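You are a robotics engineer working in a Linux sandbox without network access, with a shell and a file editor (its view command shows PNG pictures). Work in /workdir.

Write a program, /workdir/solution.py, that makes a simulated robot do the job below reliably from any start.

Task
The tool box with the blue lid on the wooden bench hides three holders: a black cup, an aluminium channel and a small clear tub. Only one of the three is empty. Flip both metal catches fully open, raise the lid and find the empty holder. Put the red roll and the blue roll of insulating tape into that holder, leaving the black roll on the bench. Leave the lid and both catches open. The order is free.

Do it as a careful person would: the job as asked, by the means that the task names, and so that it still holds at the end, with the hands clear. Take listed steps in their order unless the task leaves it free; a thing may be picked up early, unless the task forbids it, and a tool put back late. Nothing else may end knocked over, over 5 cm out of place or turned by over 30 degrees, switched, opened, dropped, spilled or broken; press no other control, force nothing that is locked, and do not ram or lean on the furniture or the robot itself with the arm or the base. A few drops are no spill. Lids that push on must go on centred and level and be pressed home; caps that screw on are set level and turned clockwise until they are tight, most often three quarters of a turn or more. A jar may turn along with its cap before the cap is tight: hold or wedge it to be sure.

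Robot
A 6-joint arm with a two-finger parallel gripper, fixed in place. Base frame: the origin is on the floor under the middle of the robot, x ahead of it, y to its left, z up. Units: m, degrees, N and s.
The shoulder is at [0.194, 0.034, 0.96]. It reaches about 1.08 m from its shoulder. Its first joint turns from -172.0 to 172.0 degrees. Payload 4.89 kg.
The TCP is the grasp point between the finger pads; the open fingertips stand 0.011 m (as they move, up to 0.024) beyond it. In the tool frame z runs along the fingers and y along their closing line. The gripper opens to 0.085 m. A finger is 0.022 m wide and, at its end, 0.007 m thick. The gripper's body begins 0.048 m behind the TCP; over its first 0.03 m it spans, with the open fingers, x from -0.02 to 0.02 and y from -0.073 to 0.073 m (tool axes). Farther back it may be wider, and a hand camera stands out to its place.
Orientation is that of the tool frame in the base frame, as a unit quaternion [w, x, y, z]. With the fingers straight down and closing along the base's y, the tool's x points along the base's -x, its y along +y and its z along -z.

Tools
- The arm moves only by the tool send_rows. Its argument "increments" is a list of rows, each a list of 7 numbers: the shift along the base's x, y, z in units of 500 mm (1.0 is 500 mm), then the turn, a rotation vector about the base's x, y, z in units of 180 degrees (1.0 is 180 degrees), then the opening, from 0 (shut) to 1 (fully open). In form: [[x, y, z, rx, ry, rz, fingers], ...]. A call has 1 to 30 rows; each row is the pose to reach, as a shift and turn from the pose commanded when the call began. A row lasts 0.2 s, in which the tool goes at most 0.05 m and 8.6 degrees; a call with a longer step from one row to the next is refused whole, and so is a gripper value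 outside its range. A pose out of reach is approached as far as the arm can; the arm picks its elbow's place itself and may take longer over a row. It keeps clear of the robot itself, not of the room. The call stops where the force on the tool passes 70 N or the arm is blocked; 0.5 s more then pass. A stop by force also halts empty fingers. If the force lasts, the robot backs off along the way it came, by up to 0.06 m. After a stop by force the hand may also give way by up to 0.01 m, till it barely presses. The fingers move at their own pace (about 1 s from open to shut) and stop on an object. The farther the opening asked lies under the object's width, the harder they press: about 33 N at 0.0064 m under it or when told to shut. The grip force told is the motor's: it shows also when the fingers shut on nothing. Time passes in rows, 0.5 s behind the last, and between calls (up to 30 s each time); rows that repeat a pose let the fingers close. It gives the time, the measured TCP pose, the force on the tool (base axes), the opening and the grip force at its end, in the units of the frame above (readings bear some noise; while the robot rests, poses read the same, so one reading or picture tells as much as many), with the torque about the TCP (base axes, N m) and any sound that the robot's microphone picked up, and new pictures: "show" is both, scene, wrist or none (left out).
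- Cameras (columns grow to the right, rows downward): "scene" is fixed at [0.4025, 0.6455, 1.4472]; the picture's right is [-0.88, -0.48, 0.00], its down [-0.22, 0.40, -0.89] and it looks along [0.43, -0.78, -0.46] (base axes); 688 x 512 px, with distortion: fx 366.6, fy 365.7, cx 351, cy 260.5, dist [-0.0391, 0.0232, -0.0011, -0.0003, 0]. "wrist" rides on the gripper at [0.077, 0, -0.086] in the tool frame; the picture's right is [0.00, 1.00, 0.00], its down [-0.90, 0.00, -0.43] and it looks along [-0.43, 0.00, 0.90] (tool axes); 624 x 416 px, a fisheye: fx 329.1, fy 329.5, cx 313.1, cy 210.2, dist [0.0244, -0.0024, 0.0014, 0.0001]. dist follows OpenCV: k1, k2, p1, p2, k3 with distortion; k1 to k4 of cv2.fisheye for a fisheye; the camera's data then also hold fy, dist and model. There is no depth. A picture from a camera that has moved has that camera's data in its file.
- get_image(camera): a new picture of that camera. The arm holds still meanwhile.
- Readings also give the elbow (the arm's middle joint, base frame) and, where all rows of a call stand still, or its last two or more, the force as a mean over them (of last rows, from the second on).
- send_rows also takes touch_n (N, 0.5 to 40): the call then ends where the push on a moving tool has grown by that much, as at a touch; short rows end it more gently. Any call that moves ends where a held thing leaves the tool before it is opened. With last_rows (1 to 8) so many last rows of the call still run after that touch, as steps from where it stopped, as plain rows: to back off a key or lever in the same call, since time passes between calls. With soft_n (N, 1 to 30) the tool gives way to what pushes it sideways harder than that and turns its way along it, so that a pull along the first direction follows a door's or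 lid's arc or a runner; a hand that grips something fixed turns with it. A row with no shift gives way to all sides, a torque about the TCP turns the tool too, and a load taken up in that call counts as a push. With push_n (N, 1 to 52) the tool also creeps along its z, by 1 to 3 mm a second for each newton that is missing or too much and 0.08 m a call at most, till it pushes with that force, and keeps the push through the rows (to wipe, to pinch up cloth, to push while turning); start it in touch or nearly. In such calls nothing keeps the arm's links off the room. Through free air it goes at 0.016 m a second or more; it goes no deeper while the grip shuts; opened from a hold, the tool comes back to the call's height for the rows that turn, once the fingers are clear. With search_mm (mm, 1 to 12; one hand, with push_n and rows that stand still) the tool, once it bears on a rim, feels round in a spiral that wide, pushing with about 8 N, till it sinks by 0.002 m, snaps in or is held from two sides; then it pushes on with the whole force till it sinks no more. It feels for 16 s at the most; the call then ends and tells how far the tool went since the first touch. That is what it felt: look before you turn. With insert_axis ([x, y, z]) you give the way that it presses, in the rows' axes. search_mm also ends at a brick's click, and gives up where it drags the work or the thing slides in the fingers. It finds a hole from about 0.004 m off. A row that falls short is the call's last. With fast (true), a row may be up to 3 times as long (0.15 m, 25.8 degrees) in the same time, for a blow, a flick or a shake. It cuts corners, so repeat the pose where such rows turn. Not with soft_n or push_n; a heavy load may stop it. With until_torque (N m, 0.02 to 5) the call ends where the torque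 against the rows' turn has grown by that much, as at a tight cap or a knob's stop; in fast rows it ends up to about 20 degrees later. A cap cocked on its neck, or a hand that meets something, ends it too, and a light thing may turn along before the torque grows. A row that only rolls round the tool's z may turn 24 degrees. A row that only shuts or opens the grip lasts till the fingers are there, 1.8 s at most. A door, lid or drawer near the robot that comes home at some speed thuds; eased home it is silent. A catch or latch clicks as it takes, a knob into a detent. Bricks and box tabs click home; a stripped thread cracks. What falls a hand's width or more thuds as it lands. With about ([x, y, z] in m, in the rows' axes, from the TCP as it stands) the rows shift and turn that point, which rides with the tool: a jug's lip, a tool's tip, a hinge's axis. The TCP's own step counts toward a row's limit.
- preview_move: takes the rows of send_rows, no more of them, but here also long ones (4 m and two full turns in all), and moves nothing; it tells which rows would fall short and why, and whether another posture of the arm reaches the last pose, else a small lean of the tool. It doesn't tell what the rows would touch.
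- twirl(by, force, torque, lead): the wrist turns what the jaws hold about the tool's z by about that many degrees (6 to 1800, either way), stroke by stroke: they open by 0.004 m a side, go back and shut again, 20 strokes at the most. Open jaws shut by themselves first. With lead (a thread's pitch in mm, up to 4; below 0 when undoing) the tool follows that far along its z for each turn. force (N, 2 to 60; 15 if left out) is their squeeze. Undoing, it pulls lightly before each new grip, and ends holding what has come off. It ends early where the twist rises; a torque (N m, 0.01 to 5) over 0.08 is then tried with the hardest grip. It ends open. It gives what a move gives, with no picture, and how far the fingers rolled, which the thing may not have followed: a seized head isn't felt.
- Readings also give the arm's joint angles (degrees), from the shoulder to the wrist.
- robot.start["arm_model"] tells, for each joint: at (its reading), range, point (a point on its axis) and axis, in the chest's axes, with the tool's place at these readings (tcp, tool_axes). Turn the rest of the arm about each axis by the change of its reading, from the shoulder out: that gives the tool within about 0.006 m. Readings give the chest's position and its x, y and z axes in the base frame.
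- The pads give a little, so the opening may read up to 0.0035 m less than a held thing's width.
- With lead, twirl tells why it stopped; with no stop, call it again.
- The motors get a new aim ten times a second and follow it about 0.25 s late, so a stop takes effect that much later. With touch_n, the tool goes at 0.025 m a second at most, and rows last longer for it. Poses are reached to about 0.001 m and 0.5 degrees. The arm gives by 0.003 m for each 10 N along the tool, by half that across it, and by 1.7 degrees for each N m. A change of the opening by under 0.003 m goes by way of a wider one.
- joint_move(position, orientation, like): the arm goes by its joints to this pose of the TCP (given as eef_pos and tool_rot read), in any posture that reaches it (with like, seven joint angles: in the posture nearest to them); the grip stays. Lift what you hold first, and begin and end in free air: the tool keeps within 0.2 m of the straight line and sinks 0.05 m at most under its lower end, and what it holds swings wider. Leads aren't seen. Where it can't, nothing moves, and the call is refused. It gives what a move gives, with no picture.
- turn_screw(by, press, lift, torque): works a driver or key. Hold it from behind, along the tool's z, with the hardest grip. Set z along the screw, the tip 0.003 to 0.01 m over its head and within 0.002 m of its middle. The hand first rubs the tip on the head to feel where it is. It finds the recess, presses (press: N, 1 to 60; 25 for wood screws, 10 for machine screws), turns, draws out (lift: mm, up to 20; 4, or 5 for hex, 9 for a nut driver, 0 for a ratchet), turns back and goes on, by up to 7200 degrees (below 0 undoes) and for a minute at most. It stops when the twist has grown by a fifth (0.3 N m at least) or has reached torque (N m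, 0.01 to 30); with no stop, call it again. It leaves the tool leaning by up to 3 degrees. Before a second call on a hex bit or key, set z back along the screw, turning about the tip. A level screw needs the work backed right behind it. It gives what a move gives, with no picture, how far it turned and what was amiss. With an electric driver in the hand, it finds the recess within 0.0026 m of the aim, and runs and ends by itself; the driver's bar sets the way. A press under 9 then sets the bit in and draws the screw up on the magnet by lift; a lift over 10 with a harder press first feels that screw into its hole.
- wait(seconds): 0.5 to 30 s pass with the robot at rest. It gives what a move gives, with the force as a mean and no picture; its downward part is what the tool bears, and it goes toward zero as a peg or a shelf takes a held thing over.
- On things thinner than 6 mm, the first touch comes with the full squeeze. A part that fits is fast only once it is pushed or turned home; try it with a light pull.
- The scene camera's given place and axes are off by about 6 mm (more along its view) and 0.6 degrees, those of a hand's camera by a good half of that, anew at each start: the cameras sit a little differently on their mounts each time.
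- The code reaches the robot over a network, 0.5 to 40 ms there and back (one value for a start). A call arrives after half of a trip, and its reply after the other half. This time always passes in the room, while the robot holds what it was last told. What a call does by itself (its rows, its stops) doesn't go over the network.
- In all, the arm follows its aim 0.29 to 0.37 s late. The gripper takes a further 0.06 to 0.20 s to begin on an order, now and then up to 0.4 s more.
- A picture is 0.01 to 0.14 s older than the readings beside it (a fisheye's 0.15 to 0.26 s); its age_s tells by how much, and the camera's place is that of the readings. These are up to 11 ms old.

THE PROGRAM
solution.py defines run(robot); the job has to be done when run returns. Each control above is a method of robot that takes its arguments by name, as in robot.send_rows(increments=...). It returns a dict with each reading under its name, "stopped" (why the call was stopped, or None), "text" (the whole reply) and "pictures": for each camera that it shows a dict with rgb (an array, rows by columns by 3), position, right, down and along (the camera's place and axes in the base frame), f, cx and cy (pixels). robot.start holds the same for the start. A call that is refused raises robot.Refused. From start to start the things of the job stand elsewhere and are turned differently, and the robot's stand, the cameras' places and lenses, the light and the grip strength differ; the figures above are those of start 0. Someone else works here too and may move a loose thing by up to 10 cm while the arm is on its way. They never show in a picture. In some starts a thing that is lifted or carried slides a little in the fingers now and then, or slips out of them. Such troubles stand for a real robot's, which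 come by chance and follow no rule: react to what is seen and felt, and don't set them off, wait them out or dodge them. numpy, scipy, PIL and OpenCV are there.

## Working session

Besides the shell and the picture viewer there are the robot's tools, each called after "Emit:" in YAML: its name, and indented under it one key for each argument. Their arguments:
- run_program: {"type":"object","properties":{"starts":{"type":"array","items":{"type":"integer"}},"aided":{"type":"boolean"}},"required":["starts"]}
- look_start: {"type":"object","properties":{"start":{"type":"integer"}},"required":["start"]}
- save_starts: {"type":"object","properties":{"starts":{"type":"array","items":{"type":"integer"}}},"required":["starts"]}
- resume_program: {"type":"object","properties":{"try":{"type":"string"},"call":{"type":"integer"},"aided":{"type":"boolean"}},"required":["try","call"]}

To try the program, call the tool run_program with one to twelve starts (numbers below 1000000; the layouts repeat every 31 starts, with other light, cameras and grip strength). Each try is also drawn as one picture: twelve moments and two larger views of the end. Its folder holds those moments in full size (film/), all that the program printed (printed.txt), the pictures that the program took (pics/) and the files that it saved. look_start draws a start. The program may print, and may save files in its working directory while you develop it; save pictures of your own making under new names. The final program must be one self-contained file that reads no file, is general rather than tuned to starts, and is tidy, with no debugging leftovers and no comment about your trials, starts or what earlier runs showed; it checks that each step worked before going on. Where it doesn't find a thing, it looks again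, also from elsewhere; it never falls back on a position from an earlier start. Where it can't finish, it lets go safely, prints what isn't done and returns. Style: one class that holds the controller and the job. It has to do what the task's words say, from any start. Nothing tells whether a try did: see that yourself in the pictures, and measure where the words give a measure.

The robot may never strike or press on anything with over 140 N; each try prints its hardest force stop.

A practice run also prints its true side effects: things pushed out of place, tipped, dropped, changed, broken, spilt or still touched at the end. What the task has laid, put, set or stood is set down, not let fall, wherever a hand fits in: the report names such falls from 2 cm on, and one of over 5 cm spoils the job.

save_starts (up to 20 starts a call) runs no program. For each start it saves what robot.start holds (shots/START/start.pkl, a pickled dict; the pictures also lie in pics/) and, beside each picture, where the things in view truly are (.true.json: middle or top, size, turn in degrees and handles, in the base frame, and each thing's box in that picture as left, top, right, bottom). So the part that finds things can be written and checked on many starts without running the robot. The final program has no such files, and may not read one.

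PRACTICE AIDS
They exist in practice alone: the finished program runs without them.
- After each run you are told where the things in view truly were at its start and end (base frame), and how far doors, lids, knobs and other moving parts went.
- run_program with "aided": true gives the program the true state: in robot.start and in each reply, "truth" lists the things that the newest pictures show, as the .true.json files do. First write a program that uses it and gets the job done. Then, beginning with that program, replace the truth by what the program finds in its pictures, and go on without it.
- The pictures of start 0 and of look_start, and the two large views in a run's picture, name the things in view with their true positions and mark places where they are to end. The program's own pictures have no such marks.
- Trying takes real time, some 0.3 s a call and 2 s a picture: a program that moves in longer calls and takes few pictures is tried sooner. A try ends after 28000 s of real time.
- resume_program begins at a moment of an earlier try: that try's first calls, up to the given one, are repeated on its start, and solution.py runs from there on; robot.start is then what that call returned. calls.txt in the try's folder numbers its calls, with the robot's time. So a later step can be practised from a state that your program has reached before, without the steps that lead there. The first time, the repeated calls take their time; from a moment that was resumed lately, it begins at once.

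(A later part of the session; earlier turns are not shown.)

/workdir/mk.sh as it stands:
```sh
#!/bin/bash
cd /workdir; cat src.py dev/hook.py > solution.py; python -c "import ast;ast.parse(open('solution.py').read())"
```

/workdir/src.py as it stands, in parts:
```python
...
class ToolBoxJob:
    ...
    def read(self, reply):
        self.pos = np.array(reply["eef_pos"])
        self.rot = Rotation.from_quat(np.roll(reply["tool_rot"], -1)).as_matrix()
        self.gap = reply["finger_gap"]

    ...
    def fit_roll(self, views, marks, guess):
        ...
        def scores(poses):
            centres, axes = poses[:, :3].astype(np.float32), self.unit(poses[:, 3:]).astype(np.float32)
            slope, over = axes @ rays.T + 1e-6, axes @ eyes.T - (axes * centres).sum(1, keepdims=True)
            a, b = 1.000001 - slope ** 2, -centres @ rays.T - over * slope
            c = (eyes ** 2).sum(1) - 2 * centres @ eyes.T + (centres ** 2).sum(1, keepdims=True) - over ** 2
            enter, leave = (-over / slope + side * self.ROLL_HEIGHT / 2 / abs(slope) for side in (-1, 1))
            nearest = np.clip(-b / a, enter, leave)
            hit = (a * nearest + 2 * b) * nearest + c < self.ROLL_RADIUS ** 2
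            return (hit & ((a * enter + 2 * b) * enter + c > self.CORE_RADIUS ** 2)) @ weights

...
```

```bash
cd /workdir; cat dev/rec.py; ls runs; cat last.sh; cat tab.py
```

```text
import sys,pickle,glob; sys.path[:0]=['/workdir','/workdir/dev']
import numpy as np,cv2
from PIL import Image
from scipy.spatial.transform import Rotation
np.set_printoptions(suppress=True,precision=4,linewidth=200)
def unpack(rep):
    rep=dict(rep); rep['pictures']={k:dict(v,rgb=cv2.imdecode(v['rgb'],1)) for k,v in rep['pictures'].items()}; return rep
def load(name):
    st,rec=pickle.load(open(glob.glob('/workdir/runs/*%s/rec.pkl'%name)[-1],'rb')); return unpack(st),[None]+[(a,b,unpack(c)) for a,b,c in rec]
def pic(rec,n): return list(rec[n][2]['pictures'].values())[0]
def sheet(ims,cols=3,w=520,out='/workdir/v/m.png'):
    ims=[cv2.resize(i,(w,w*2//3),interpolation=cv2.INTER_AREA) for i in ims]; ims+=[ims[0]*0]*(-len(ims)%cols)
    Image.fromarray(np.vstack([np.hstack(ims[i:i+cols]) for i in range(0,len(ims),cols)])).save(out)
if __name__=='__main__':
    ims=[]
    for a in sys.argv[1:]:
        name,ns=a.split(':'); st,rec=load(name)
        for n in ns.split(','):
            im=pic(rec,int(n))['rgb'].copy(); cv2.putText(im,name[-3:]+':'+n,(5,20),0,0.6,(255,255,0),2); ims.append(im)
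    sheet(ims)
def job(name):
    import src
    st,rec=load(name)
    class R: start=st
    j=src.ToolBoxJob(R)
    def view(n):
        j.read(next((rec[k][2] for k in range(n,0,-1) if rec[k][0]=="send_rows"),st)); j.__dict__.update(rec[n][2].get('state',{})); R.get_image=staticmethod(lambda camera:rec[n][2]); return j.photo()
    log=open(glob.glob('/workdir/runs/*%s/log.txt'%name)[-1]).read().split('\n')
    for l in log:
        if '= calibrate' in l: j.mount,j.bench=eval(l.split('None')[1]); j.mount=np.array(j.mount); j.seen_bench=j.bench
    b=[l for l in log if '= fit_box' in l or '= spot_box' in l]; j.box=np.array(eval(b[min(2,len(b)-1)].split('_box')[1]))
    return j,view,rec
003_start0
004_start0
005_start0
006_start0
007_start10
007_start9
008_start11
008_start13
008_start2
008_start20
008_start22
008_start24
008_start26
008_start29
008_start3
008_start31
009_start3
010_start103
010_start104
010_start127
#!/bin/bash
d=$(ls -d /workdir/runs/* | tail -${1:-1} | head -1); echo $d; cut -c1-${2:-220} $d/printed.txt
import json,pickle,numpy as np
for s in range(40):
    d=pickle.load(open(f'shots/{s}/start.pkl','rb'))
    T={}
    tapes=[]
    for c in ['scene','wrist']:
        for t in json.load(open(f'shots/{s}/pics/000_{c}.true.json'))['things']:
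            if 'tape' in t['name']:
                if (t['centre'],t['size']) not in tapes: tapes.append((t['centre'],t['size']))
            else: T[t['name']]=t
    l=T.get('tool box lid')
    ax=l['axis']
    print(s,'eef',d['eef_pos'],d['tool_rot'],'lid',l['centre'],'piv',l['pivot'],'yaw %.1f'%np.degrees(np.arctan2(-ax[0],ax[1])),l['shut_open'],'h',l['handles'])
    print('    ',[(k[:5],v['pivot'],v['handles'],v['now']) for k,v in T.items() if 'catch' in k],[k for k in T if 'catch' not in k and 'lid' not in k])
    print('    ',tapes,'scenecam',d['pictures']['scene']['position'],d['pictures']['scene']['f'],d['pictures']['wrist']['f'],d['chest position'])
```

```bash
cd /workdir && sed -i 's/a, b = 1.000001 - slope \*\* 2/a, b = 1.0001 - slope ** 2/' src.py && ./mk.sh && echo ok
```

```text
ok
```

Emit:
run_program:
  starts: [3,10,9]

```text
start 3: the program crashed; ended at 108 s after 51 calls; force stops 0; side effects: none; picture: runs/011_start3/film.png
truly, at the start (base frame, m): left tool box catch middle [0.454, 0.498, 0.951], turned to 0.0 degrees (shut 0.0, open 100.0); right tool box catch middle [0.597, 0.355, 0.951], turned to 0.0 degrees (shut 0.0, open 100.0); tool box lid middle [0.592, 0.493, 0.986], turned to -0.0 degrees (shut 0.0, open 105.0); insulating tape middle [0.954, 0.205, 0.859], turned -18.0 degrees; insulating tape middle [0.925, 0.312, 0.859], turned 158.0 degrees
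truly, at the end (base frame, m): left tool box catch middle [0.439, 0.483, 0.913], turned to 100.0 degrees (shut 0.0, open 100.0); right tool box catch middle [0.582, 0.34, 0.913], turned to 100.0 degrees (shut 0.0, open 100.0); tool box lid middle [0.592, 0.493, 0.986], turned to -0.0 degrees (shut 0.0, open 105.0); insulating tape middle [0.954, 0.205, 0.859], turned -18.0 degrees; insulating tape middle [0.925, 0.312, 0.859], turned 158.0 degrees; insulating tape middle [0.841, 0.347, 0.859], turned -45.0 degrees; lab beaker middle [1.007, 0.428, 0.897], turned -45.0 degrees; batch card middle [0.976, 0.085, 0.85], turned 45.0 degrees; date stamp middle [1.131, 0.213, 0.891], turned -45.0 degrees; spray cleaner trigger middle [1.013, 0.638, 1.075], turned to -0.0 degrees (shut 0.0, open 20.0); cap middle [1.152, 0.517, 0.979], turned -45.0 degrees; lid middle [1.216, 0.411, 0.957], turned -45.0 degrees; sponge middle [1.075, -0.014, 0.866]
truly, parts that move: left tool box catch turns from 0 (shut) to 100 (open) degrees: 0 at the start, 0 to 100 on the way, 100 at the end; right tool box catch turns from 0 (shut) to 100 (open) degrees: 0 at the start, 0 to 100 on the way, 100 at the end; tool box lid turns from 0 (shut) to 105 (open) degrees: -0 at the start, -0 to -0 on the way, -0 at the end; spray cleaner trigger turns from 0 (shut) to 20 (open) degrees: -0 at the start, -0 to -0 on the way, -0 at the end; right side bench drawer slides from 0 (shut) to 415 (open) mm: 0 at the start, 0 to 0 on the way, 0 at the end; left side bench drawer slides from 0 (shut) to 415 (open) mm: 0 at the start, 0 to 0 on the way, 0 at the end; bench scale tare button slides from 0 (shut) to 2 (open) mm: -0 at the start, -0 to -0 on the way, -0 at the end
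Traceback (most recent call last):
  File "solution.py", line 892, in run
    try: r.job.run()
         ~~~~~~~~~^^
  File "solution.py", line 846, in run
    if not self.attempt(name, step):
           ~~~~~~~~~~~~^^^^^^^^^^^^
  File "solution.py", line 819, in attempt
    step()
    ~~~~^^
  File "solution.py", line 838, in <lambda>
    ("get the red roll within easy reach", lambda: self.make_handy("red")),
                                                   ~~~~~~~~~~~~~~~^^^^^^^
  File "solution.py", line 880, in g
    try: r = f(self, *a, **k)
             ~^^^^^^^^^^^^^^^
  File "solution.py", line 754, in make_handy
    if not self.plan(self.rolls[colour], self.holds(self.WALL_GRIP), self.obstacles(True, colour), 0.004):
           ~~~~~~~~~^^^^^^^^^^^^^^^^^^^^^^^^^^^^^^^^^^^^^^^^^^^^^^^^^^^^^^^^^^^^^^^^^^^^^^^^^^^^^^^^^^^^^
  File "solution.py", line 880, in g
    try: r = f(self, *a, **k)
             ~^^^^^^^^^^^^^^^
  File "solution.py", line 688, in plan
    options += [dict(hold, pos=pos, rot=rot, room=free, merit=merit)] * (free > room)
               ~~~~~~~~~~~~~~~~~~~~~~~~~~~~~~~~~~~~~~~~~~~~~~~~~~~~~~~^~~~~~~~~~~~~~~
TypeError: can't multiply sequence by non-int of type 'numpy.bool'

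start 10: the program crashed; ended at 107 s after 51 calls; force stops 0; side effects: none; picture: runs/011_start10/film.png
truly, at the start (base frame, m): left tool box catch middle [0.454, 0.569, 0.951], turned to 0.0 degrees (shut 0.0, open 100.0); right tool box catch middle [0.597, 0.426, 0.951], turned to 0.0 degrees (shut 0.0, open 100.0); tool box lid middle [0.592, 0.564, 0.986], turned to -0.0 degrees (shut 0.0, open 105.0); insulating tape middle [0.83, 0.528, 0.859], turned -124.0 degrees; insulating tape middle [0.926, 0.289, 0.859], turned 116.0 degrees
truly, at the end (base frame, m): left tool box catch middle [0.439, 0.554, 0.913], turned to 100.0 degrees (shut 0.0, open 100.0); right tool box catch middle [0.582, 0.411, 0.913], turned to 100.0 degrees (shut 0.0, open 100.0); tool box lid middle [0.592, 0.564, 0.986], turned to -0.0 degrees (shut 0.0, open 105.0); insulating tape middle [0.83, 0.528, 0.859], turned -124.0 degrees; insulating tape middle [0.926, 0.289, 0.859], turned 116.0 degrees; batch card middle [0.976, 0.156, 0.85], turned 45.0 degrees; insulating tape middle [0.841, 0.418, 0.859], turned -45.0 degrees; date stamp middle [1.131, 0.283, 0.891], turned -45.0 degrees; sponge middle [1.075, 0.057, 0.866]; lab beaker middle [1.007, 0.499, 0.897], turned -45.0 degrees; ink pad middle [1.174, 0.156, 0.858], turned -45.0 degrees
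truly, parts that move: left tool box catch turns from 0 (shut) to 100 (open) degrees: 0 at the start, 0 to 100 on the way, 100 at the end; right tool box catch turns from 0 (shut) to 100 (open) degrees: 0 at the start, 0 to 100 on the way, 100 at the end; tool box lid turns from 0 (shut) to 105 (open) degrees: -0 at the start, -0 to -0 on the way, -0 at the end; spray cleaner trigger turns from 0 (shut) to 20 (open) degrees: -0 at the start, -0 to -0 on the way, -0 at the end; left side bench drawer slides from 0 (shut) to 415 (open) mm: 0 at the start, 0 to 0 on the way, 0 at the end; bench scale tare button slides from 0 (shut) to 2 (open) mm: -0 at the start, -0 to -0 on the way, -0 at the end; right side bench drawer slides from 0 (shut) to 415 (open) mm: 0 at the start, 0 to 0 on the way, 0 at the end
Traceback (most recent call last):
  File "solution.py", line 892, in run
    try: r.job.run()
         ~~~~~~~~~^^
  File "solution.py", line 846, in run
    if not self.attempt(name, step):
           ~~~~~~~~~~~~^^^^^^^^^^^^
  File "solution.py", line 819, in attempt
    step()
    ~~~~^^
  File "solution.py", line 838, in <lambda>
    ("get the red roll within easy reach", lambda: self.make_handy("red")),
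                                                   ~~~~~~~~~~~~~~~^^^^^^^
  File "solution.py", line 880, in g
    try: r = f(self, *a, **k)
             ~^^^^^^^^^^^^^^^
  File "solution.py", line 754, in make_handy
    if not self.plan(self.rolls[colour], self.holds(self.WALL_GRIP), self.obstacles(True, colour), 0.004):
           ~~~~~~~~~^^^^^^^^^^^^^^^^^^^^^^^^^^^^^^^^^^^^^^^^^^^^^^^^^^^^^^^^^^^^^^^^^^^^^^^^^^^^^^^^^^^^^
  File "solution.py", line 880, in g
    try: r = f(self, *a, **k)
             ~^^^^^^^^^^^^^^^
  File "solution.py", line 688, in plan
    options += [dict(hold, pos=pos, rot=rot, room=free, merit=merit)] * (free > room)
               ~~~~~~~~~~~~~~~~~~~~~~~~~~~~~~~~~~~~~~~~~~~~~~~~~~~~~~~^~~~~~~~~~~~~~~
TypeError: can't multiply sequence by non-int of type 'numpy.bool'

start 9: the program crashed; ended at 105 s after 51 calls; force stops 0; side effects: none; picture: runs/011_start9/film.png
truly, at the start (base frame, m): left tool box catch middle [0.573, 0.431, 0.951], turned to 0.0 degrees (shut 0.0, open 100.0); right tool box catch middle [0.573, 0.229, 0.951], turned to 0.0 degrees (shut 0.0, open 100.0); tool box lid middle [0.667, 0.33, 0.986], turned to -0.0 degrees (shut 0.0, open 105.0); insulating tape middle [0.602, 0.063, 0.859], turned -147.0 degrees; insulating tape middle [0.881, -0.106, 0.859], turned 88.0 degrees
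truly, at the end (base frame, m): left tool box catch middle [0.553, 0.431, 0.913], turned to 100.0 degrees (shut 0.0, open 100.0); right tool box catch middle [0.552, 0.229, 0.913], turned to 100.0 degrees (shut 0.0, open 100.0); tool box lid middle [0.668, 0.33, 0.986], turned to -0.0 degrees (shut 0.0, open 105.0); insulating tape middle [0.602, 0.063, 0.859], turned -147.0 degrees; insulating tape middle [0.881, -0.106, 0.859], turned 88.0 degrees; date stamp middle [0.85, -0.25, 0.891], turned -90.0 degrees; batch card middle [0.65, -0.23, 0.85], turned 0.0 degrees; lab beaker middle [0.915, -0.01, 0.897], turned -90.0 degrees; lid middle [1.05, -0.17, 0.957], turned -90.0 degrees; insulating tape middle [0.74, 0.05, 0.859], turned -90.0 degrees; ink pad middle [0.79, -0.37, 0.858], turned -90.0 degrees; cap middle [1.08, -0.05, 0.979], turned -90.0 degrees; sponge middle [0.65, -0.37, 0.866]; reject jar middle [1.05, -0.17, 0.902], turned -90.0 degrees; bench lamp middle [0.991, -0.37, 1.078], turned -110.0 degrees; rinsing water bottle middle [1.08, -0.05, 0.918], turned -90.0 degrees
truly, parts that move: left tool box catch turns from 0 (shut) to 100 (open) degrees: 0 at the start, 0 to 100 on the way, 100 at the end; right tool box catch turns from 0 (shut) to 100 (open) degrees: 0 at the start, 0 to 100 on the way, 100 at the end; tool box lid turns from 0 (shut) to 105 (open) degrees: -0 at the start, -0 to -0 on the way, -0 at the end; bench scale tare button slides from 0 (shut) to 2 (open) mm: -0 at the start, -0 to -0 on the way, -0 at the end; spray cleaner trigger turns from 0 (shut) to 20 (open) degrees: -0 at the start, -0 to -0 on the way, -0 at the end; right side bench drawer slides from 0 (shut) to 415 (open) mm: 0 at the start, 0 to 0 on the way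, 0 at the end; left side bench drawer slides from 0 (shut) to 415 (open) mm: 0 at the start, 0 to 0 on the way, 0 at the end
Traceback (most recent call last):
  File "solution.py", line 892, in run
    try: r.job.run()
         ~~~~~~~~~^^
  File "solution.py", line 846, in run
    if not self.attempt(name, step):
           ~~~~~~~~~~~~^^^^^^^^^^^^
  File "solution.py", line 819, in attempt
    step()
    ~~~~^^
  File "solution.py", line 838, in <lambda>
    ("get the red roll within easy reach", lambda: self.make_handy("red")),
                                                   ~~~~~~~~~~~~~~~^^^^^^^
  File "solution.py", line 880, in g
    try: r = f(self, *a, **k)
             ~^^^^^^^^^^^^^^^
  File "solution.py", line 754, in make_handy
    if not self.plan(self.rolls[colour], self.holds(self.WALL_GRIP), self.obstacles(True, colour), 0.004):
           ~~~~~~~~~^^^^^^^^^^^^^^^^^^^^^^^^^^^^^^^^^^^^^^^^^^^^^^^^^^^^^^^^^^^^^^^^^^^^^^^^^^^^^^^^^^^^^
  File "solution.py", line 880, in g
    try: r = f(self, *a, **k)
             ~^^^^^^^^^^^^^^^
  File "solution.py", line 688, in plan
    options += [dict(hold, pos=pos, rot=rot, room=free, merit=merit)] * (free > room)
               ~~~~~~~~~~~~~~~~~~~~~~~~~~~~~~~~~~~~~~~~~~~~~~~~~~~~~~~^~~~~~~~~~~~~~~
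TypeError: can't multiply sequence by non-int of type 'numpy.bool'
```

```bash
cd /workdir && python - <<'E'
s=open('src.py').read()
s=s.replace("""                options += [dict(hold, pos=pos, rot=rot, room=free, merit=merit)] * (free > room)
""","""                if free > room:
                    options.append(dict(hold, pos=pos, rot=rot, room=free, merit=merit))
""")
open('src.py','w').write(s)
E
./mk.sh; cat runs/011_start3/log.txt | cut -c1-200; cat dev/fake.py
```

```text
> find_box []
    1 image
  = spot_box [0.6396, 0.5449, 0.7255] 
    2 t3 12 rows  [-0.1832, -0.0154, 0.3355] F [0.4, 0.5, 0.0] gap 0.0852 q 61.1 0.0 
    3 image
    4 t7 16 rows  [-0.1354, 0.0061, 0.3477] F [0.8, 0.9, 0.0] gap 0.0852 q 66.6 80.0 
    5 image
    6 t11 16 rows  [-0.1496, -0.0055, 0.341] F [0.6, 0.0, 0.1] gap 0.0852 q 83.1 165.1 
    7 image
  = fit_outline [[0.5889, 0.4998, 0.7846], 0.6011] 
    8 t14 9 rows  [-0.0643, -0.2757, 0.3122] F [0.4, 0.2, -0.3] gap 0.0852 q 49.2 165.0 
    9 image
    10 t16 6 rows  [-0.1366, -0.2548, 0.3078] F [-0.2, -1.2, 0.7] gap 0.0852 q 82.5 165.1 
    11 image
    12 t18 5 rows  [-0.1945, -0.3377, 0.3052] F [-0.2, 0.0, -0.4] gap 0.0852 q 87.8 164.8 
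    13 image
    14 t20 6 rows  [-0.153, -0.4107, 0.3136] F [1.2, -0.1, 0.3] gap 0.0852 q 57.5 165.0 
    15 image
    16 t21 5 rows  [-0.0731, -0.3768, 0.3179] F [0.1, -0.8, 0.0] gap 0.0852 q 23.0 165.0 
    17 image
  = calibrate None ([0.0011, 0.0004, 0.0073, 0.0047, 0.0017, -0.002], 0.849)
  = fit_outline [[0.5925, 0.4957, 0.7868], 0.8287] 
  = flat_roll [[0.9248, 0.3137, 0.8585], [0.0, 0.0, 1.0]] 
  = flat_roll [[0.9532, 0.2062, 0.8585], [0.0, 0.0, 1.0]] 
> open_catch [-1]
    18 t26 11 rows  [-0.1489, -0.0016, 0.3413] F [0.2, -0.3, -0.4] gap 0.0852 q 78.8 165.3 
    19 image
  = fit_outline [[0.5925, 0.4959, 0.7868], 0.825] 
    20 t29 3 rows  [-0.1492, -0.0019, 0.3413] F [-0.3, 1.0, -0.5] gap 0.0 q 79.3 165.2 
    21 t33 17 rows  [-0.1771, -0.0557, 0.2726] F [-0.4, 0.4, 0.3] gap 0.0 q 80.6 61.4 
    22 t37 16 rows  [-0.1977, -0.1005, 0.2124] F [-0.7, 0.0, 0.0] gap 0.0 q 81.0 -23.9 
    23 t41 20 rows T3 [-0.201, -0.1014, 0.1457] F [0.1, 0.4, 1.0] gap 0.0 q 88.8 -24.1 ["stopped in row 19: the force on the tool changed by as much as was asked; the commanded pose now lies on the ro
    24 t44 12 rows  [-0.2347, -0.1014, 0.1242] F [-2.5, -0.2, 1.4] gap 0.0 q 96.2 -25.4 
    25 t46 7 rows  [-0.2193, -0.1022, 0.1428] F [0.7, -1.0, -0.5] gap 0.0 q 92.0 -24.8 
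    26 t51 21 rows T5 [-0.2319, -0.1007, 0.091] F [1.0, -0.9, 0.5] gap 0.0 q 98.7 -25.2 ["stopped in row 21: the force on the tool changed by as much as was asked; the commanded pose now lies on the r
    27 t53 5 rows  [-0.2362, -0.1011, 0.1936] F [0.2, 0.0, 0.6] gap 0.0 q 89.6 -25.4 
> open_catch [1]
    28 t55 3 rows  [-0.2362, -0.1011, 0.1937] F [-0.3, -0.1, 0.7] gap 0.0851 q 89.6 -25.4 
    29 t59 17 rows  [-0.19, -0.048, 0.2725] F [0.9, 0.5, -0.4] gap 0.0851 q 84.7 76.0 
    30 t63 17 rows  [-0.1507, -0.0027, 0.3427] F [-0.2, 0.6, -0.2] gap 0.0851 q 79.4 164.8 
    31 image
  = fit_outline [[0.5927, 0.496, 0.7868], 0.83] 
    32 t66 3 rows  [-0.1511, -0.0028, 0.3428] F [0.2, -0.4, -0.6] gap 0.0001 q 79.4 164.7 
    33 t70 16 rows  [-0.1763, 0.0544, 0.2711] F [0.2, 0.1, -0.8] gap 0.0001 q 81.3 70.9 
    34 t74 15 rows  [-0.2005, 0.1019, 0.2126] F [-0.5, -0.6, -0.6] gap 0.0001 q 82.8 -5.6 
    35 t78 20 rows T3 [-0.1991, 0.1005, 0.145] F [0.3, 0.0, 0.2] gap 0.0001 q 89.8 -5.6 ["stopped in row 20: the force on the tool changed by as much as was asked; the commanded pose now lies on the r
    36 t82 12 rows  [-0.2338, 0.1003, 0.1241] F [-4.2, -3.5, 3.6] gap 0.0001 q 97.5 -6.0 
    37 t84 7 rows  [-0.2196, 0.1003, 0.1429] F [-0.1, 0.3, 0.2] gap 0.0001 q 93.6 -5.9 
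    38 t88 21 rows T5 [-0.232, 0.1009, 0.0906] F [0.2, 0.4, -0.1] gap 0.0001 q 100.2 -5.9 ["stopped in row 21: the force on the tool changed by as much as was asked; the commanded pose now lies on the
    39 t90 5 rows  [-0.2343, 0.1035, 0.196] F [-0.1, -0.5, -0.4] gap 0.0001 q 90.5 -5.7 
> make_handy ['red']
> find_roll ['red']
    40 t92 3 rows  [-0.2343, 0.1035, 0.196] F [-0.5, 0.3, 0.2] gap 0.0854 q 90.5 -5.7 
    41 t97 18 rows  [-0.1175, -0.1204, 0.2585] F [-0.2, -0.3, -0.8] gap 0.0854 q 68.9 87.2 
    42 t101 17 rows  [-0.0176, -0.3005, 0.3138] F [-0.7, 0.8, -0.8] gap 0.0854 q 28.5 164.9 
    43 image
    44 t103 6 rows  [-0.0938, -0.2792, 0.3055] F [0.6, -0.9, -0.2] gap 0.0854 q 73.2 165.1 
    45 image
    46 t104 5 rows  [-0.1521, -0.3614, 0.3033] F [0.1, -0.2, 0.2] gap 0.0854 q 78.6 164.9 
    47 image
    48 t106 6 rows  [-0.1118, -0.434, 0.3142] F [-0.5, -0.3, -1.1] gap 0.0854 q 42.8 165.4 
    49 image
    50 t108 5 rows  [-0.0805, -0.3722, 0.3184] F [-0.1, 0.7, -0.3] gap 0.0854 q 25.1 164.8 
    51 image
  = flat_roll [[0.9246, 0.3135, 0.8593], [0.0, 0.0, 1.0]] 
  = map_clutter None 1006
! make_handy TypeError("can't multiply sequence by non-int of type 'numpy.bool'")
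Traceback (most recent call last):
  File "solution.py", line 892, in run
    try: r.job.run()
         ~~~~~~~~~^^
  File "solution.py", line 846, in run
    if not self.attempt(name, step):
           ~~~~~~~~~~~~^^^^^^^^^^^^
  File "solution.py", line 819, in attempt
    step()
    ~~~~^^
  File "solution.py", line 838, in <lambda>
    ("get the red roll within easy reach", lambda: self.make_handy("red")),
                                                   ~~~~~~~~~~~~~~~^^^^^^^
  File "solution.py", line 880, in g
    try: r = f(self, *a, **k)
             ~^^^^^^^^^^^^^^^
  File "solution.py", line 754, in make_handy
    if not self.plan(self.rolls[colour], self.holds(self.WALL_GRIP), self.obstacles(True, colour), 0.004):
           ~~~~~~~~~^^^^^^^^^^^^^^^^^^^^^^^^^^^^^^^^^^^^^^^^^^^^^^^^^^^^^^^^^^^^^^^^^^^^^^^^^^^^^^^^^^^^^
  File "solution.py", line 880, in g
    try: r = f(self, *a, **k)
             ~^^^^^^^^^^^^^^^
  File "solution.py", line 688, in plan
    options += [dict(hold, pos=pos, rot=rot, room=free, merit=merit)] * (free > room)
               ~~~~~~~~~~~~~~~~~~~~~~~~~~~~~~~~~~~~~~~~~~~~~~~~~~~~~~~^~~~~~~~~~~~~~~
TypeError: can't multiply sequence by non-int of type 'numpy.bool'

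cpu 5.417943688
# kinematic stand-in that serves the nearest stored picture: only to catch coding errors
import sys; sys.path[:0]=['/workdir','/workdir/dev']
from vis import *
import src,time
D=datasets(); d=D[int(sys.argv[1])]
class R:
    class Refused(Exception): pass
    start=pickle.load(open('/workdir/shots/%s/start.pkl'%sys.argv[1],'rb'))
j=src.ToolBoxJob(R)
def view(t,gap=0.085):
    c,_,p,Rm=d[t]; j.pos,j.rot,j.gap=p,Rm,gap; R.get_image=staticmethod(lambda camera:{'pictures':{'wrist':c}}); return j.photo()
j.box=j.spot_box(d['start'][0]); print(j.box,lidtruth(d['start'][1]))
V={t:view(t) for t in ['boxA','boxB','boxC','areaA','areaB','areaC','areaD','areaE']}
j.box=j.fit_box(V['boxA']); print(j.box); t0=time.time(); j.calibrate(list(V.values())); print(j.mount,j.bench,time.time()-t0); j.box=j.fit_box(V['boxC']); print(j.box)
A=[V[t] for t in V if 'area' in t]
for c in ('red','blue'): j.locate(c,A)
t0=time.time(); j.map_clutter(A,j.rolls['red']); print(j.rolls,len(j.clutter),time.time()-t0)
for c in j.rolls:
    for g,lo in (([j.WALL_GRIP],True),([j.OUTER_GRIP,j.WALL_GRIP],False)):
        t0=time.time(); p=j.plan_pick(c,j.holds(g),lo,-1); print(c,np.round(j.local(j.box,j.rolls[c]),3),p and (p['grip']['gap'],np.degrees(p['tilt']),p['room'],p['foot'],np.degrees(j.spin(p['pos'],p['rot']))),time.time()-t0)
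print([j.fit_tub(view(t,0),0.1) for t in ('openA','openB')])
```

Emit:
run_program:
  starts: [3]

```text
start 3: the program ran to its end; ended at 245 s after 122 calls; force stops 0; side effects: none; picture: runs/012_start3/film.png
truly, at the start (base frame, m): left tool box catch middle [0.454, 0.498, 0.951], turned to 0.0 degrees (shut 0.0, open 100.0); right tool box catch middle [0.597, 0.355, 0.951], turned to 0.0 degrees (shut 0.0, open 100.0); tool box lid middle [0.592, 0.493, 0.986], turned to -0.0 degrees (shut 0.0, open 105.0); insulating tape middle [0.954, 0.205, 0.859], turned -18.0 degrees; insulating tape middle [0.925, 0.312, 0.859], turned 158.0 degrees
truly, at the end (base frame, m): left tool box catch middle [0.439, 0.483, 0.913], turned to 100.0 degrees (shut 0.0, open 100.0); right tool box catch middle [0.581, 0.34, 0.913], turned to 100.0 degrees (shut 0.0, open 100.0); tool box lid middle [0.703, 0.605, 1.024], turned to 105.0 degrees (shut 0.0, open 105.0); insulating tape middle [0.562, 0.528, 0.867], turned 6.0 degrees; spare parts box middle [0.539, 0.55, 0.884], turned -45.0 degrees; insulating tape middle [0.512, 0.577, 0.867], turned 168.0 degrees; tool box middle [0.594, 0.495, 0.896], turned -45.0 degrees; fifty millimetre setting block middle [0.682, 0.456, 0.883], turned -45.0 degrees; sorting cup middle [0.682, 0.456, 0.886], turned -45.0 degrees; blue plastic cap middle [0.628, 0.395, 0.861], turned -45.0 degrees; aluminium channel middle [0.628, 0.395, 0.86], turned -45.0 degrees
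truly, parts that move: left tool box catch turns from 0 (shut) to 100 (open) degrees: 0 at the start, 0 to 100 on the way, 100 at the end; right tool box catch turns from 0 (shut) to 100 (open) degrees: 0 at the start, 0 to 100 on the way, 100 at the end; tool box lid turns from 0 (shut) to 105 (open) degrees: -0 at the start, -0 to 105 on the way, 105 at the end; spray cleaner trigger turns from 0 (shut) to 20 (open) degrees: -0 at the start, -0 to -0 on the way, -0 at the end; right side bench drawer slides from 0 (shut) to 415 (open) mm: 0 at the start, 0 to 0 on the way, 0 at the end; left side bench drawer slides from 0 (shut) to 415 (open) mm: 0 at the start, 0 to 0 on the way, 0 at the end; bench scale tare button slides from 0 (shut) to 2 (open) mm: -0 at the start, -0 to -0 on the way, -0 at the end
Both rolls lie in the tub; the lid and both catches are open.
```

View /workdir/runs/012_start3/film.png

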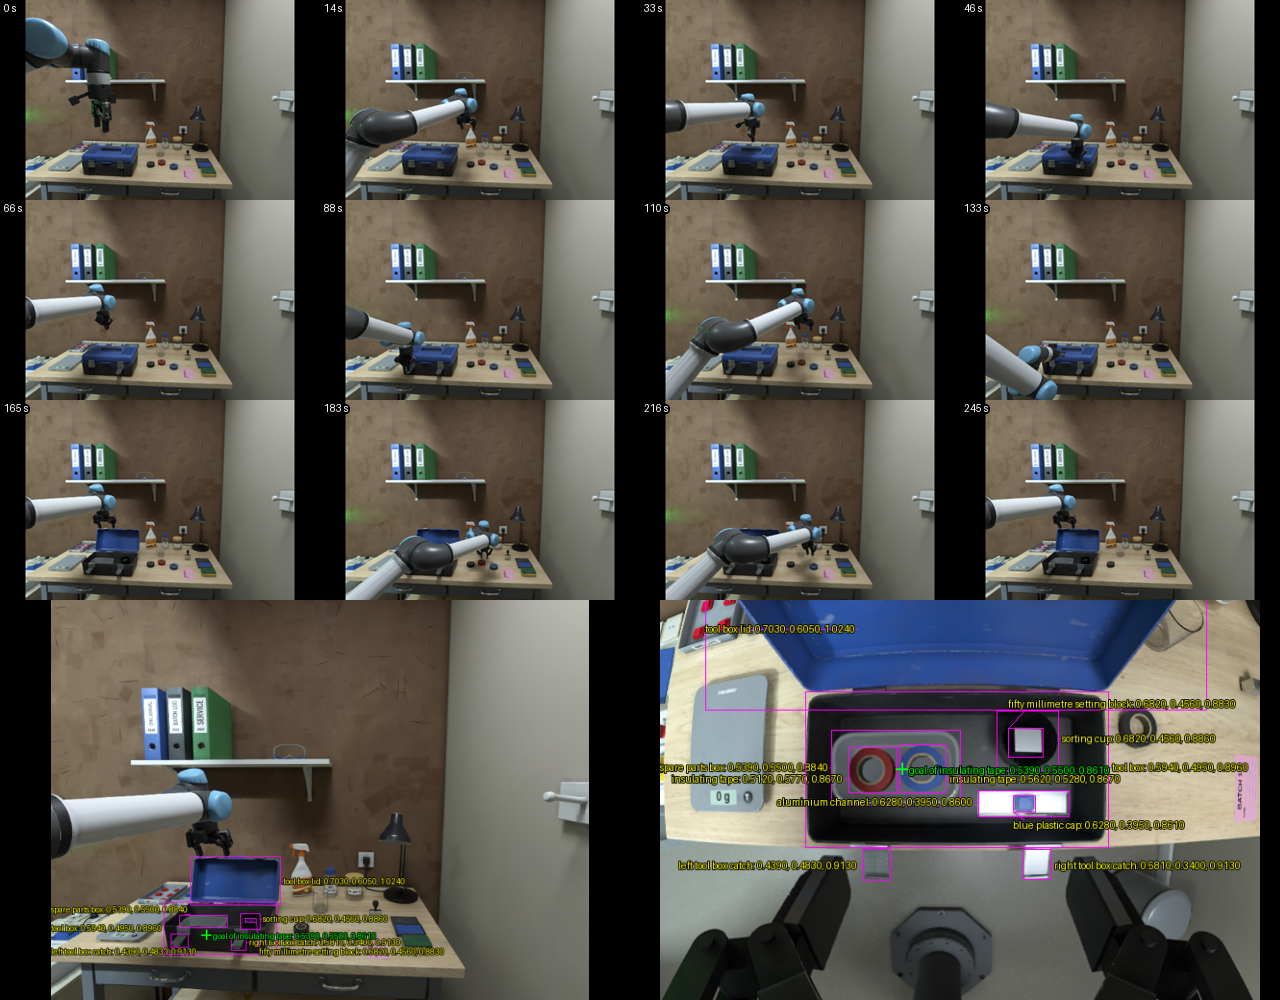

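```bash
cd /workdir && cp src.py dev/src_v1_works.py; sed -n '/make_handy/,$p' runs/012_start3/log.txt | cut -c1-170
```

```text
> make_handy ['red']
> find_roll ['red']
    40 t92 3 rows  [-0.2342, 0.1024, 0.1955] F [-0.3, -0.4, -0.6] gap 0.0855 q 90.5 -5.7 
    41 t96 18 rows  [-0.1178, -0.1201, 0.2588] F [-0.1, 0.2, 0.1] gap 0.0855 q 69.1 87.0 
    42 t100 17 rows  [-0.0183, -0.3001, 0.3136] F [-0.1, -0.9, -1.0] gap 0.0855 q 29.2 165.1 
    43 image
    44 t102 6 rows  [-0.095, -0.28, 0.3052] F [0.2, 0.0, -0.4] gap 0.0855 q 72.9 165.1 
    45 image
    46 t104 5 rows  [-0.1519, -0.3609, 0.3032] F [-0.9, -1.0, -0.1] gap 0.0855 q 78.6 164.9 
    47 image
    48 t106 6 rows  [-0.1129, -0.4334, 0.3143] F [-0.2, 0.3, -0.3] gap 0.0855 q 43.5 164.9 
    49 image
    50 t108 5 rows  [-0.0812, -0.372, 0.3182] F [0.7, 0.0, 0.2] gap 0.0855 q 24.7 165.0 
    51 image
  = flat_roll [[0.9244, 0.3135, 0.8593], [0.0, 0.0, 1.0]] 
  = map_clutter None 984
  = plan {'gap': 0.017, 'axis': [0.2079, 0.0, -0.9781], 'pos': [0.9376, 0.2957, 0.8796], 'room': 0.0193} 
> make_handy ['blue']
> find_roll ['blue']
    52 t110 4 rows  [-0.0701, -0.3947, 0.3151] F [0.6, 0.4, 0.0] gap 0.0855 q 33.4 164.7 
    53 image
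    54 t112 6 rows  [-0.1485, -0.369, 0.3049] F [-0.1, -0.4, -0.4] gap 0.0855 q 75.6 165.5 
    55 image
    56 t114 5 rows  [-0.2097, -0.4553, 0.305] F [-0.5, -0.1, -0.4] gap 0.0855 q 75.9 164.7 
    57 image
    58 t116 6 rows  [-0.1709, -0.5232, 0.3147] F [0.4, 0.3, -0.1] gap 0.0855 q 36.7 165.0 
    59 image
    60 t117 5 rows  [-0.129, -0.4554, 0.3201] F [0.1, -0.4, 0.1] gap 0.0855 q 21.2 164.9 
    61 image
  = flat_roll [[0.9527, 0.2059, 0.8593], [0.0, 0.0, 1.0]] 
  = map_clutter None 1750
  = plan {'gap': 0.017, 'axis': [0.2079, 0.0, -0.9781], 'pos': [0.966, 0.188, 0.8796], 'room': 0.0521} 
> raise_lid []
    62 t121 13 rows  [-0.1509, -0.0035, 0.3416] F [-0.3, 0.1, 0.0] gap 0.0855 q 79.1 165.0 
    63 image
  = fit_outline [[0.5925, 0.496, 0.7868], 0.8304] 
    64 t124 3 rows  [-0.1509, -0.0039, 0.3416] F [0.5, -0.3, 0.5] gap 0.0001 q 79.1 165.0 
    65 t129 18 rows  [-0.2054, 0.0021, 0.2652] F [0.6, -1.1, -0.4] gap 0.0001 q 116.3 68.5 
    66 t133 17 rows  [-0.2502, -0.0009, 0.1993] F [-0.9, -0.3, 0.3] gap 0.0001 q 137.8 -11.9 
    67 t134 4 rows  [-0.2454, 0.0013, 0.1525] F [0.2, -0.1, -0.4] gap 0.0001 q 139.0 -11.5 
    68 t139 18 rows T3 [-0.2275, -0.0013, 0.0864] F [-0.6, -0.6, -0.6] gap 0.0001 q 136.8 -11.1 
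    69 t142 16 rows T2 [-0.2055, -0.0007, 0.0864] F [-0.5, -0.7, -0.2] gap 0.0001 q 133.2 -10.3 ["stopped in row 13: the force on the tool changed by as much as was asked
    70 t147 24 rows  [-0.1126, 0.0, 0.2531] F [-0.3, -1.4, 0.8] gap 0.0001 q 113.0 -8.1 
    71 t153 24 rows  [-0.0419, 0.0003, 0.2731] F [-0.2, 0.4, 0.2] gap 0.0001 q 99.6 -6.9 
    72 t154 5 rows  [-0.139, 0.0002, 0.3241] F [0.8, 0.2, -0.3] gap 0.0001 q 112.2 -8.6 
    73 t157 3 rows  [-0.1397, 0.0002, 0.324] F [0.0, 0.0, 0.0] gap 0.0852 q 112.3 -8.6 
    74 t161 16 rows  [-0.1463, -0.0021, 0.3315] F [0.4, 0.3, 0.3] gap 0.0852 q 98.0 84.1 
    75 t164 16 rows  [-0.1508, -0.0029, 0.3428] F [-0.2, -0.6, 0.0] gap 0.0852 q 79.2 164.6 
    76 image
  = shows_open . 
> find_empty_holder []
    77 t166 3 rows  [-0.1497, -0.0028, 0.3407] F [0.8, 0.2, 0.8] gap 0.0852 q 79.4 165.2 
    78 image
  = fit_outline [[0.5916, 0.4959, 0.7829], 0.7233] 
  = fit_outline [[0.5392, 0.5498, 0.7885], 0.8028] 
    79 t169 6 rows  [-0.1049, 0.1161, 0.3186] F [0.7, 0.5, 0.2] gap 0.0852 q 65.4 165.2 
    80 image
    81 t170 5 rows  [-0.19, 0.1516, 0.3085] F [0.3, 0.8, -0.5] gap 0.0852 q 92.9 165.1 
    82 image
    83 t172 5 rows  [-0.2284, 0.0724, 0.3005] F [0.3, 0.5, 0.5] gap 0.0852 q 109.4 164.9 
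    84 image
    85 t174 5 rows  [-0.1872, -0.0126, 0.3098] F [-0.7, -0.4, -0.8] gap 0.0852 q 95.9 164.9 
    86 image
    87 t176 6 rows  [-0.107, 0.0155, 0.3171] F [0.6, -0.1, -0.2] gap 0.0852 q 68.1 164.8 
    88 image
> stow ['red']
> make_handy ['red']
  = plan {'gap': 0.017, 'axis': [0.2079, 0.0, -0.9781], 'pos': [0.9064, 0.3004, 0.8796], 'room': 0.0295} 
  = plan {'gap': 0.017, 'axis': [0.2079, 0.0, -0.9781], 'end': 1, 'spin': 2.9848, 'pos': [0.9375, 0.2956, 0.8796], 'room': 0.0174} 
> pick ['red', {'gap': 0.017, 'axis': [0.2079, 0.0, -0.9781], 'end': 1, 'spin': 2.9848, 'pos': [0.9375, 0.2956, 0.8796], 'room': 0.0174}]
    89 t180 13 rows  [-0.0047, -0.3858, 0.1274] F [-0.3, -0.1, -0.4] gap 0.0852 q 28.1 143.6 
    90 t182 3 rows  [-0.0047, -0.3856, 0.1275] F [-0.7, -0.4, -0.9] gap 0.0335 q 28.1 143.6 
    91 image
    92 t184 4 rows  [0.0042, -0.388, 0.0684] F [-0.9, -0.3, 0.5] gap 0.0335 q 31.8 143.9 
    93 t186 10 rows T3 [0.0089, -0.3846, 0.0317] F [-0.3, 0.2, 0.6] gap 0.0335 q 34.2 144.2 
    94 t188 3 rows  [0.0088, -0.3847, 0.0318] F [-0.7, 0.3, 1.1] gap 0.018 q 34.2 144.2 
    95 t194 23 rows  [-0.0908, 0.089, 0.1478] F [-0.7, 0.2, 0.0] gap 0.018 q 80.8 170.9 
    96 image
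  = fit_outline [[0.539, 0.5494, 0.7848], 0.6662] 
    97 t195 3 rows  [-0.0936, 0.0899, 0.1098] F [0.0, -0.8, -0.9] gap 0.018 q 84.5 171.0 
> set_down [[0.527, 0.5588, 0.8878]]
    98 t199 21 rows T3 [-0.0932, 0.0904, 0.0398] F [-0.6, 0.8, 0.8] gap 0.018 q 88.7 171.0 ["stopped in row 19: the force on the tool changed by as much as was asked; the
    99 t201 3 rows  [-0.0931, 0.0912, 0.0399] F [-0.7, 0.0, -0.7] gap 0.024 q 88.7 171.1 
    100 t203 7 rows  [-0.1018, 0.0914, 0.0786] F [0.7, -0.6, 0.3] gap 0.024 q 88.2 171.0 
    101 t204 4 rows  [-0.1167, 0.0914, 0.1475] F [0.4, -0.1, -0.2] gap 0.024 q 85.8 170.9 
    102 t207 3 rows  [-0.1166, 0.0914, 0.1475] F [-0.4, -0.1, -0.3] gap 0.0853 q 85.8 170.9 
    103 t209 8 rows  [-0.1516, -0.0029, 0.3421] F [0.0, -0.3, -0.4] gap 0.0853 q 79.4 165.0 
    104 image
  = fit_outline [[0.5918, 0.496, 0.784], 0.7467] 
  = fit_outline [[0.5379, 0.5507, 0.7836], 0.8047] 
  = in_tub [0.5108, 0.5775, 0.8673] 
> stow ['blue']
> make_handy ['blue']
  = plan {'gap': 0.017, 'axis': [0.2079, 0.0, -0.9781], 'pos': [0.9659, 0.188, 0.8796], 'room': 0.0934} 
  = plan {'gap': 0.017, 'axis': [0.2079, 0.0, -0.9781], 'end': -1.0, 'spin': 2.9845, 'pos': [0.9438, 0.2263, 0.8796], 'room': 0.0687} 
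> pick ['blue', {'gap': 0.017, 'axis': [0.2079, 0.0, -0.9781], 'end': -1.0, 'spin': 2.9845, 'pos': [0.9438, 0.2263, 0.8796], 'room': 0.0687}]
    105 t214 13 rows  [-0.0471, -0.4323, 0.1259] F [-0.7, 0.0, -0.4] gap 0.0853 q 38.4 170.4 
    106 t216 3 rows  [-0.0469, -0.4322, 0.126] F [-0.6, 0.7, -0.8] gap 0.0344 q 38.5 170.4 
    107 image
    108 t217 4 rows  [-0.0396, -0.4349, 0.0705] F [-0.8, 0.3, 0.3] gap 0.0344 q 41.5 170.5 
    109 t220 11 rows T3 [-0.034, -0.4368, 0.0272] F [-0.1, -0.2, 0.2] gap 0.0344 q 42.6 170.7 
    110 t222 3 rows  [-0.034, -0.4368, 0.0273] F [-0.7, 0.2, 0.2] gap 0.0178 q 42.6 170.7 
    111 t228 24 rows  [-0.0944, 0.0616, 0.1469] F [0.5, -0.2, -0.7] gap 0.0178 q 81.9 170.8 
    112 image
  = fit_outline [[0.5377, 0.5506, 0.7903], 0.8215] 
    113 t229 3 rows  [-0.0951, 0.0595, 0.1098] F [0.1, 0.7, -0.6] gap 0.0178 q 85.1 170.6 
> set_down [[0.5458, 0.5375, 0.8875]]
    114 t233 22 rows T3 [-0.095, 0.0643, 0.046] F [-0.9, -0.7, 0.9] gap 0.0178 q 89.1 171.0 ["stopped in row 19: the force on the tool changed by as much as was asked; th
    115 t235 3 rows  [-0.0951, 0.0633, 0.046] F [0.6, -1.2, -0.5] gap 0.0238 q 89.1 170.9 
    116 t237 7 rows  [-0.103, 0.0621, 0.0838] F [-1.2, -1.2, 0.3] gap 0.0239 q 88.5 170.8 
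    117 t238 4 rows  [-0.1188, 0.0633, 0.1525] F [0.6, 0.2, 0.2] gap 0.0239 q 86.1 170.7 
    118 t240 3 rows  [-0.1187, 0.0634, 0.1524] F [-0.4, 0.9, 0.1] gap 0.0854 q 86.1 170.6 
    119 t243 8 rows  [-0.1507, -0.0029, 0.3427] F [-0.2, 0.5, 0.2] gap 0.0854 q 79.4 165.1 
    120 image
  = fit_outline [[0.5912, 0.4959, 0.7823], 0.7225] 
  = fit_outline [[0.5376, 0.551, 0.7842], 0.8067] 
  = in_tub [0.5608, 0.5292, 0.8673] 
> finish []
    121 t245 3 rows  [-0.149, -0.003, 0.3414] F [-0.6, 0.8, 0.4] gap 0.0854 q 79.4 165.1 
    122 image
  = fit_outline [[0.5916, 0.4959, 0.7868], 0.736] 
  = fit_outline [[0.5378, 0.5509, 0.7864], 0.8056] 
  = shows_open . 
  = in_tub [0.5104, 0.5777, 0.8673] 
  = in_tub [0.561, 0.529, 0.8673] 
cpu 13.941639463
```

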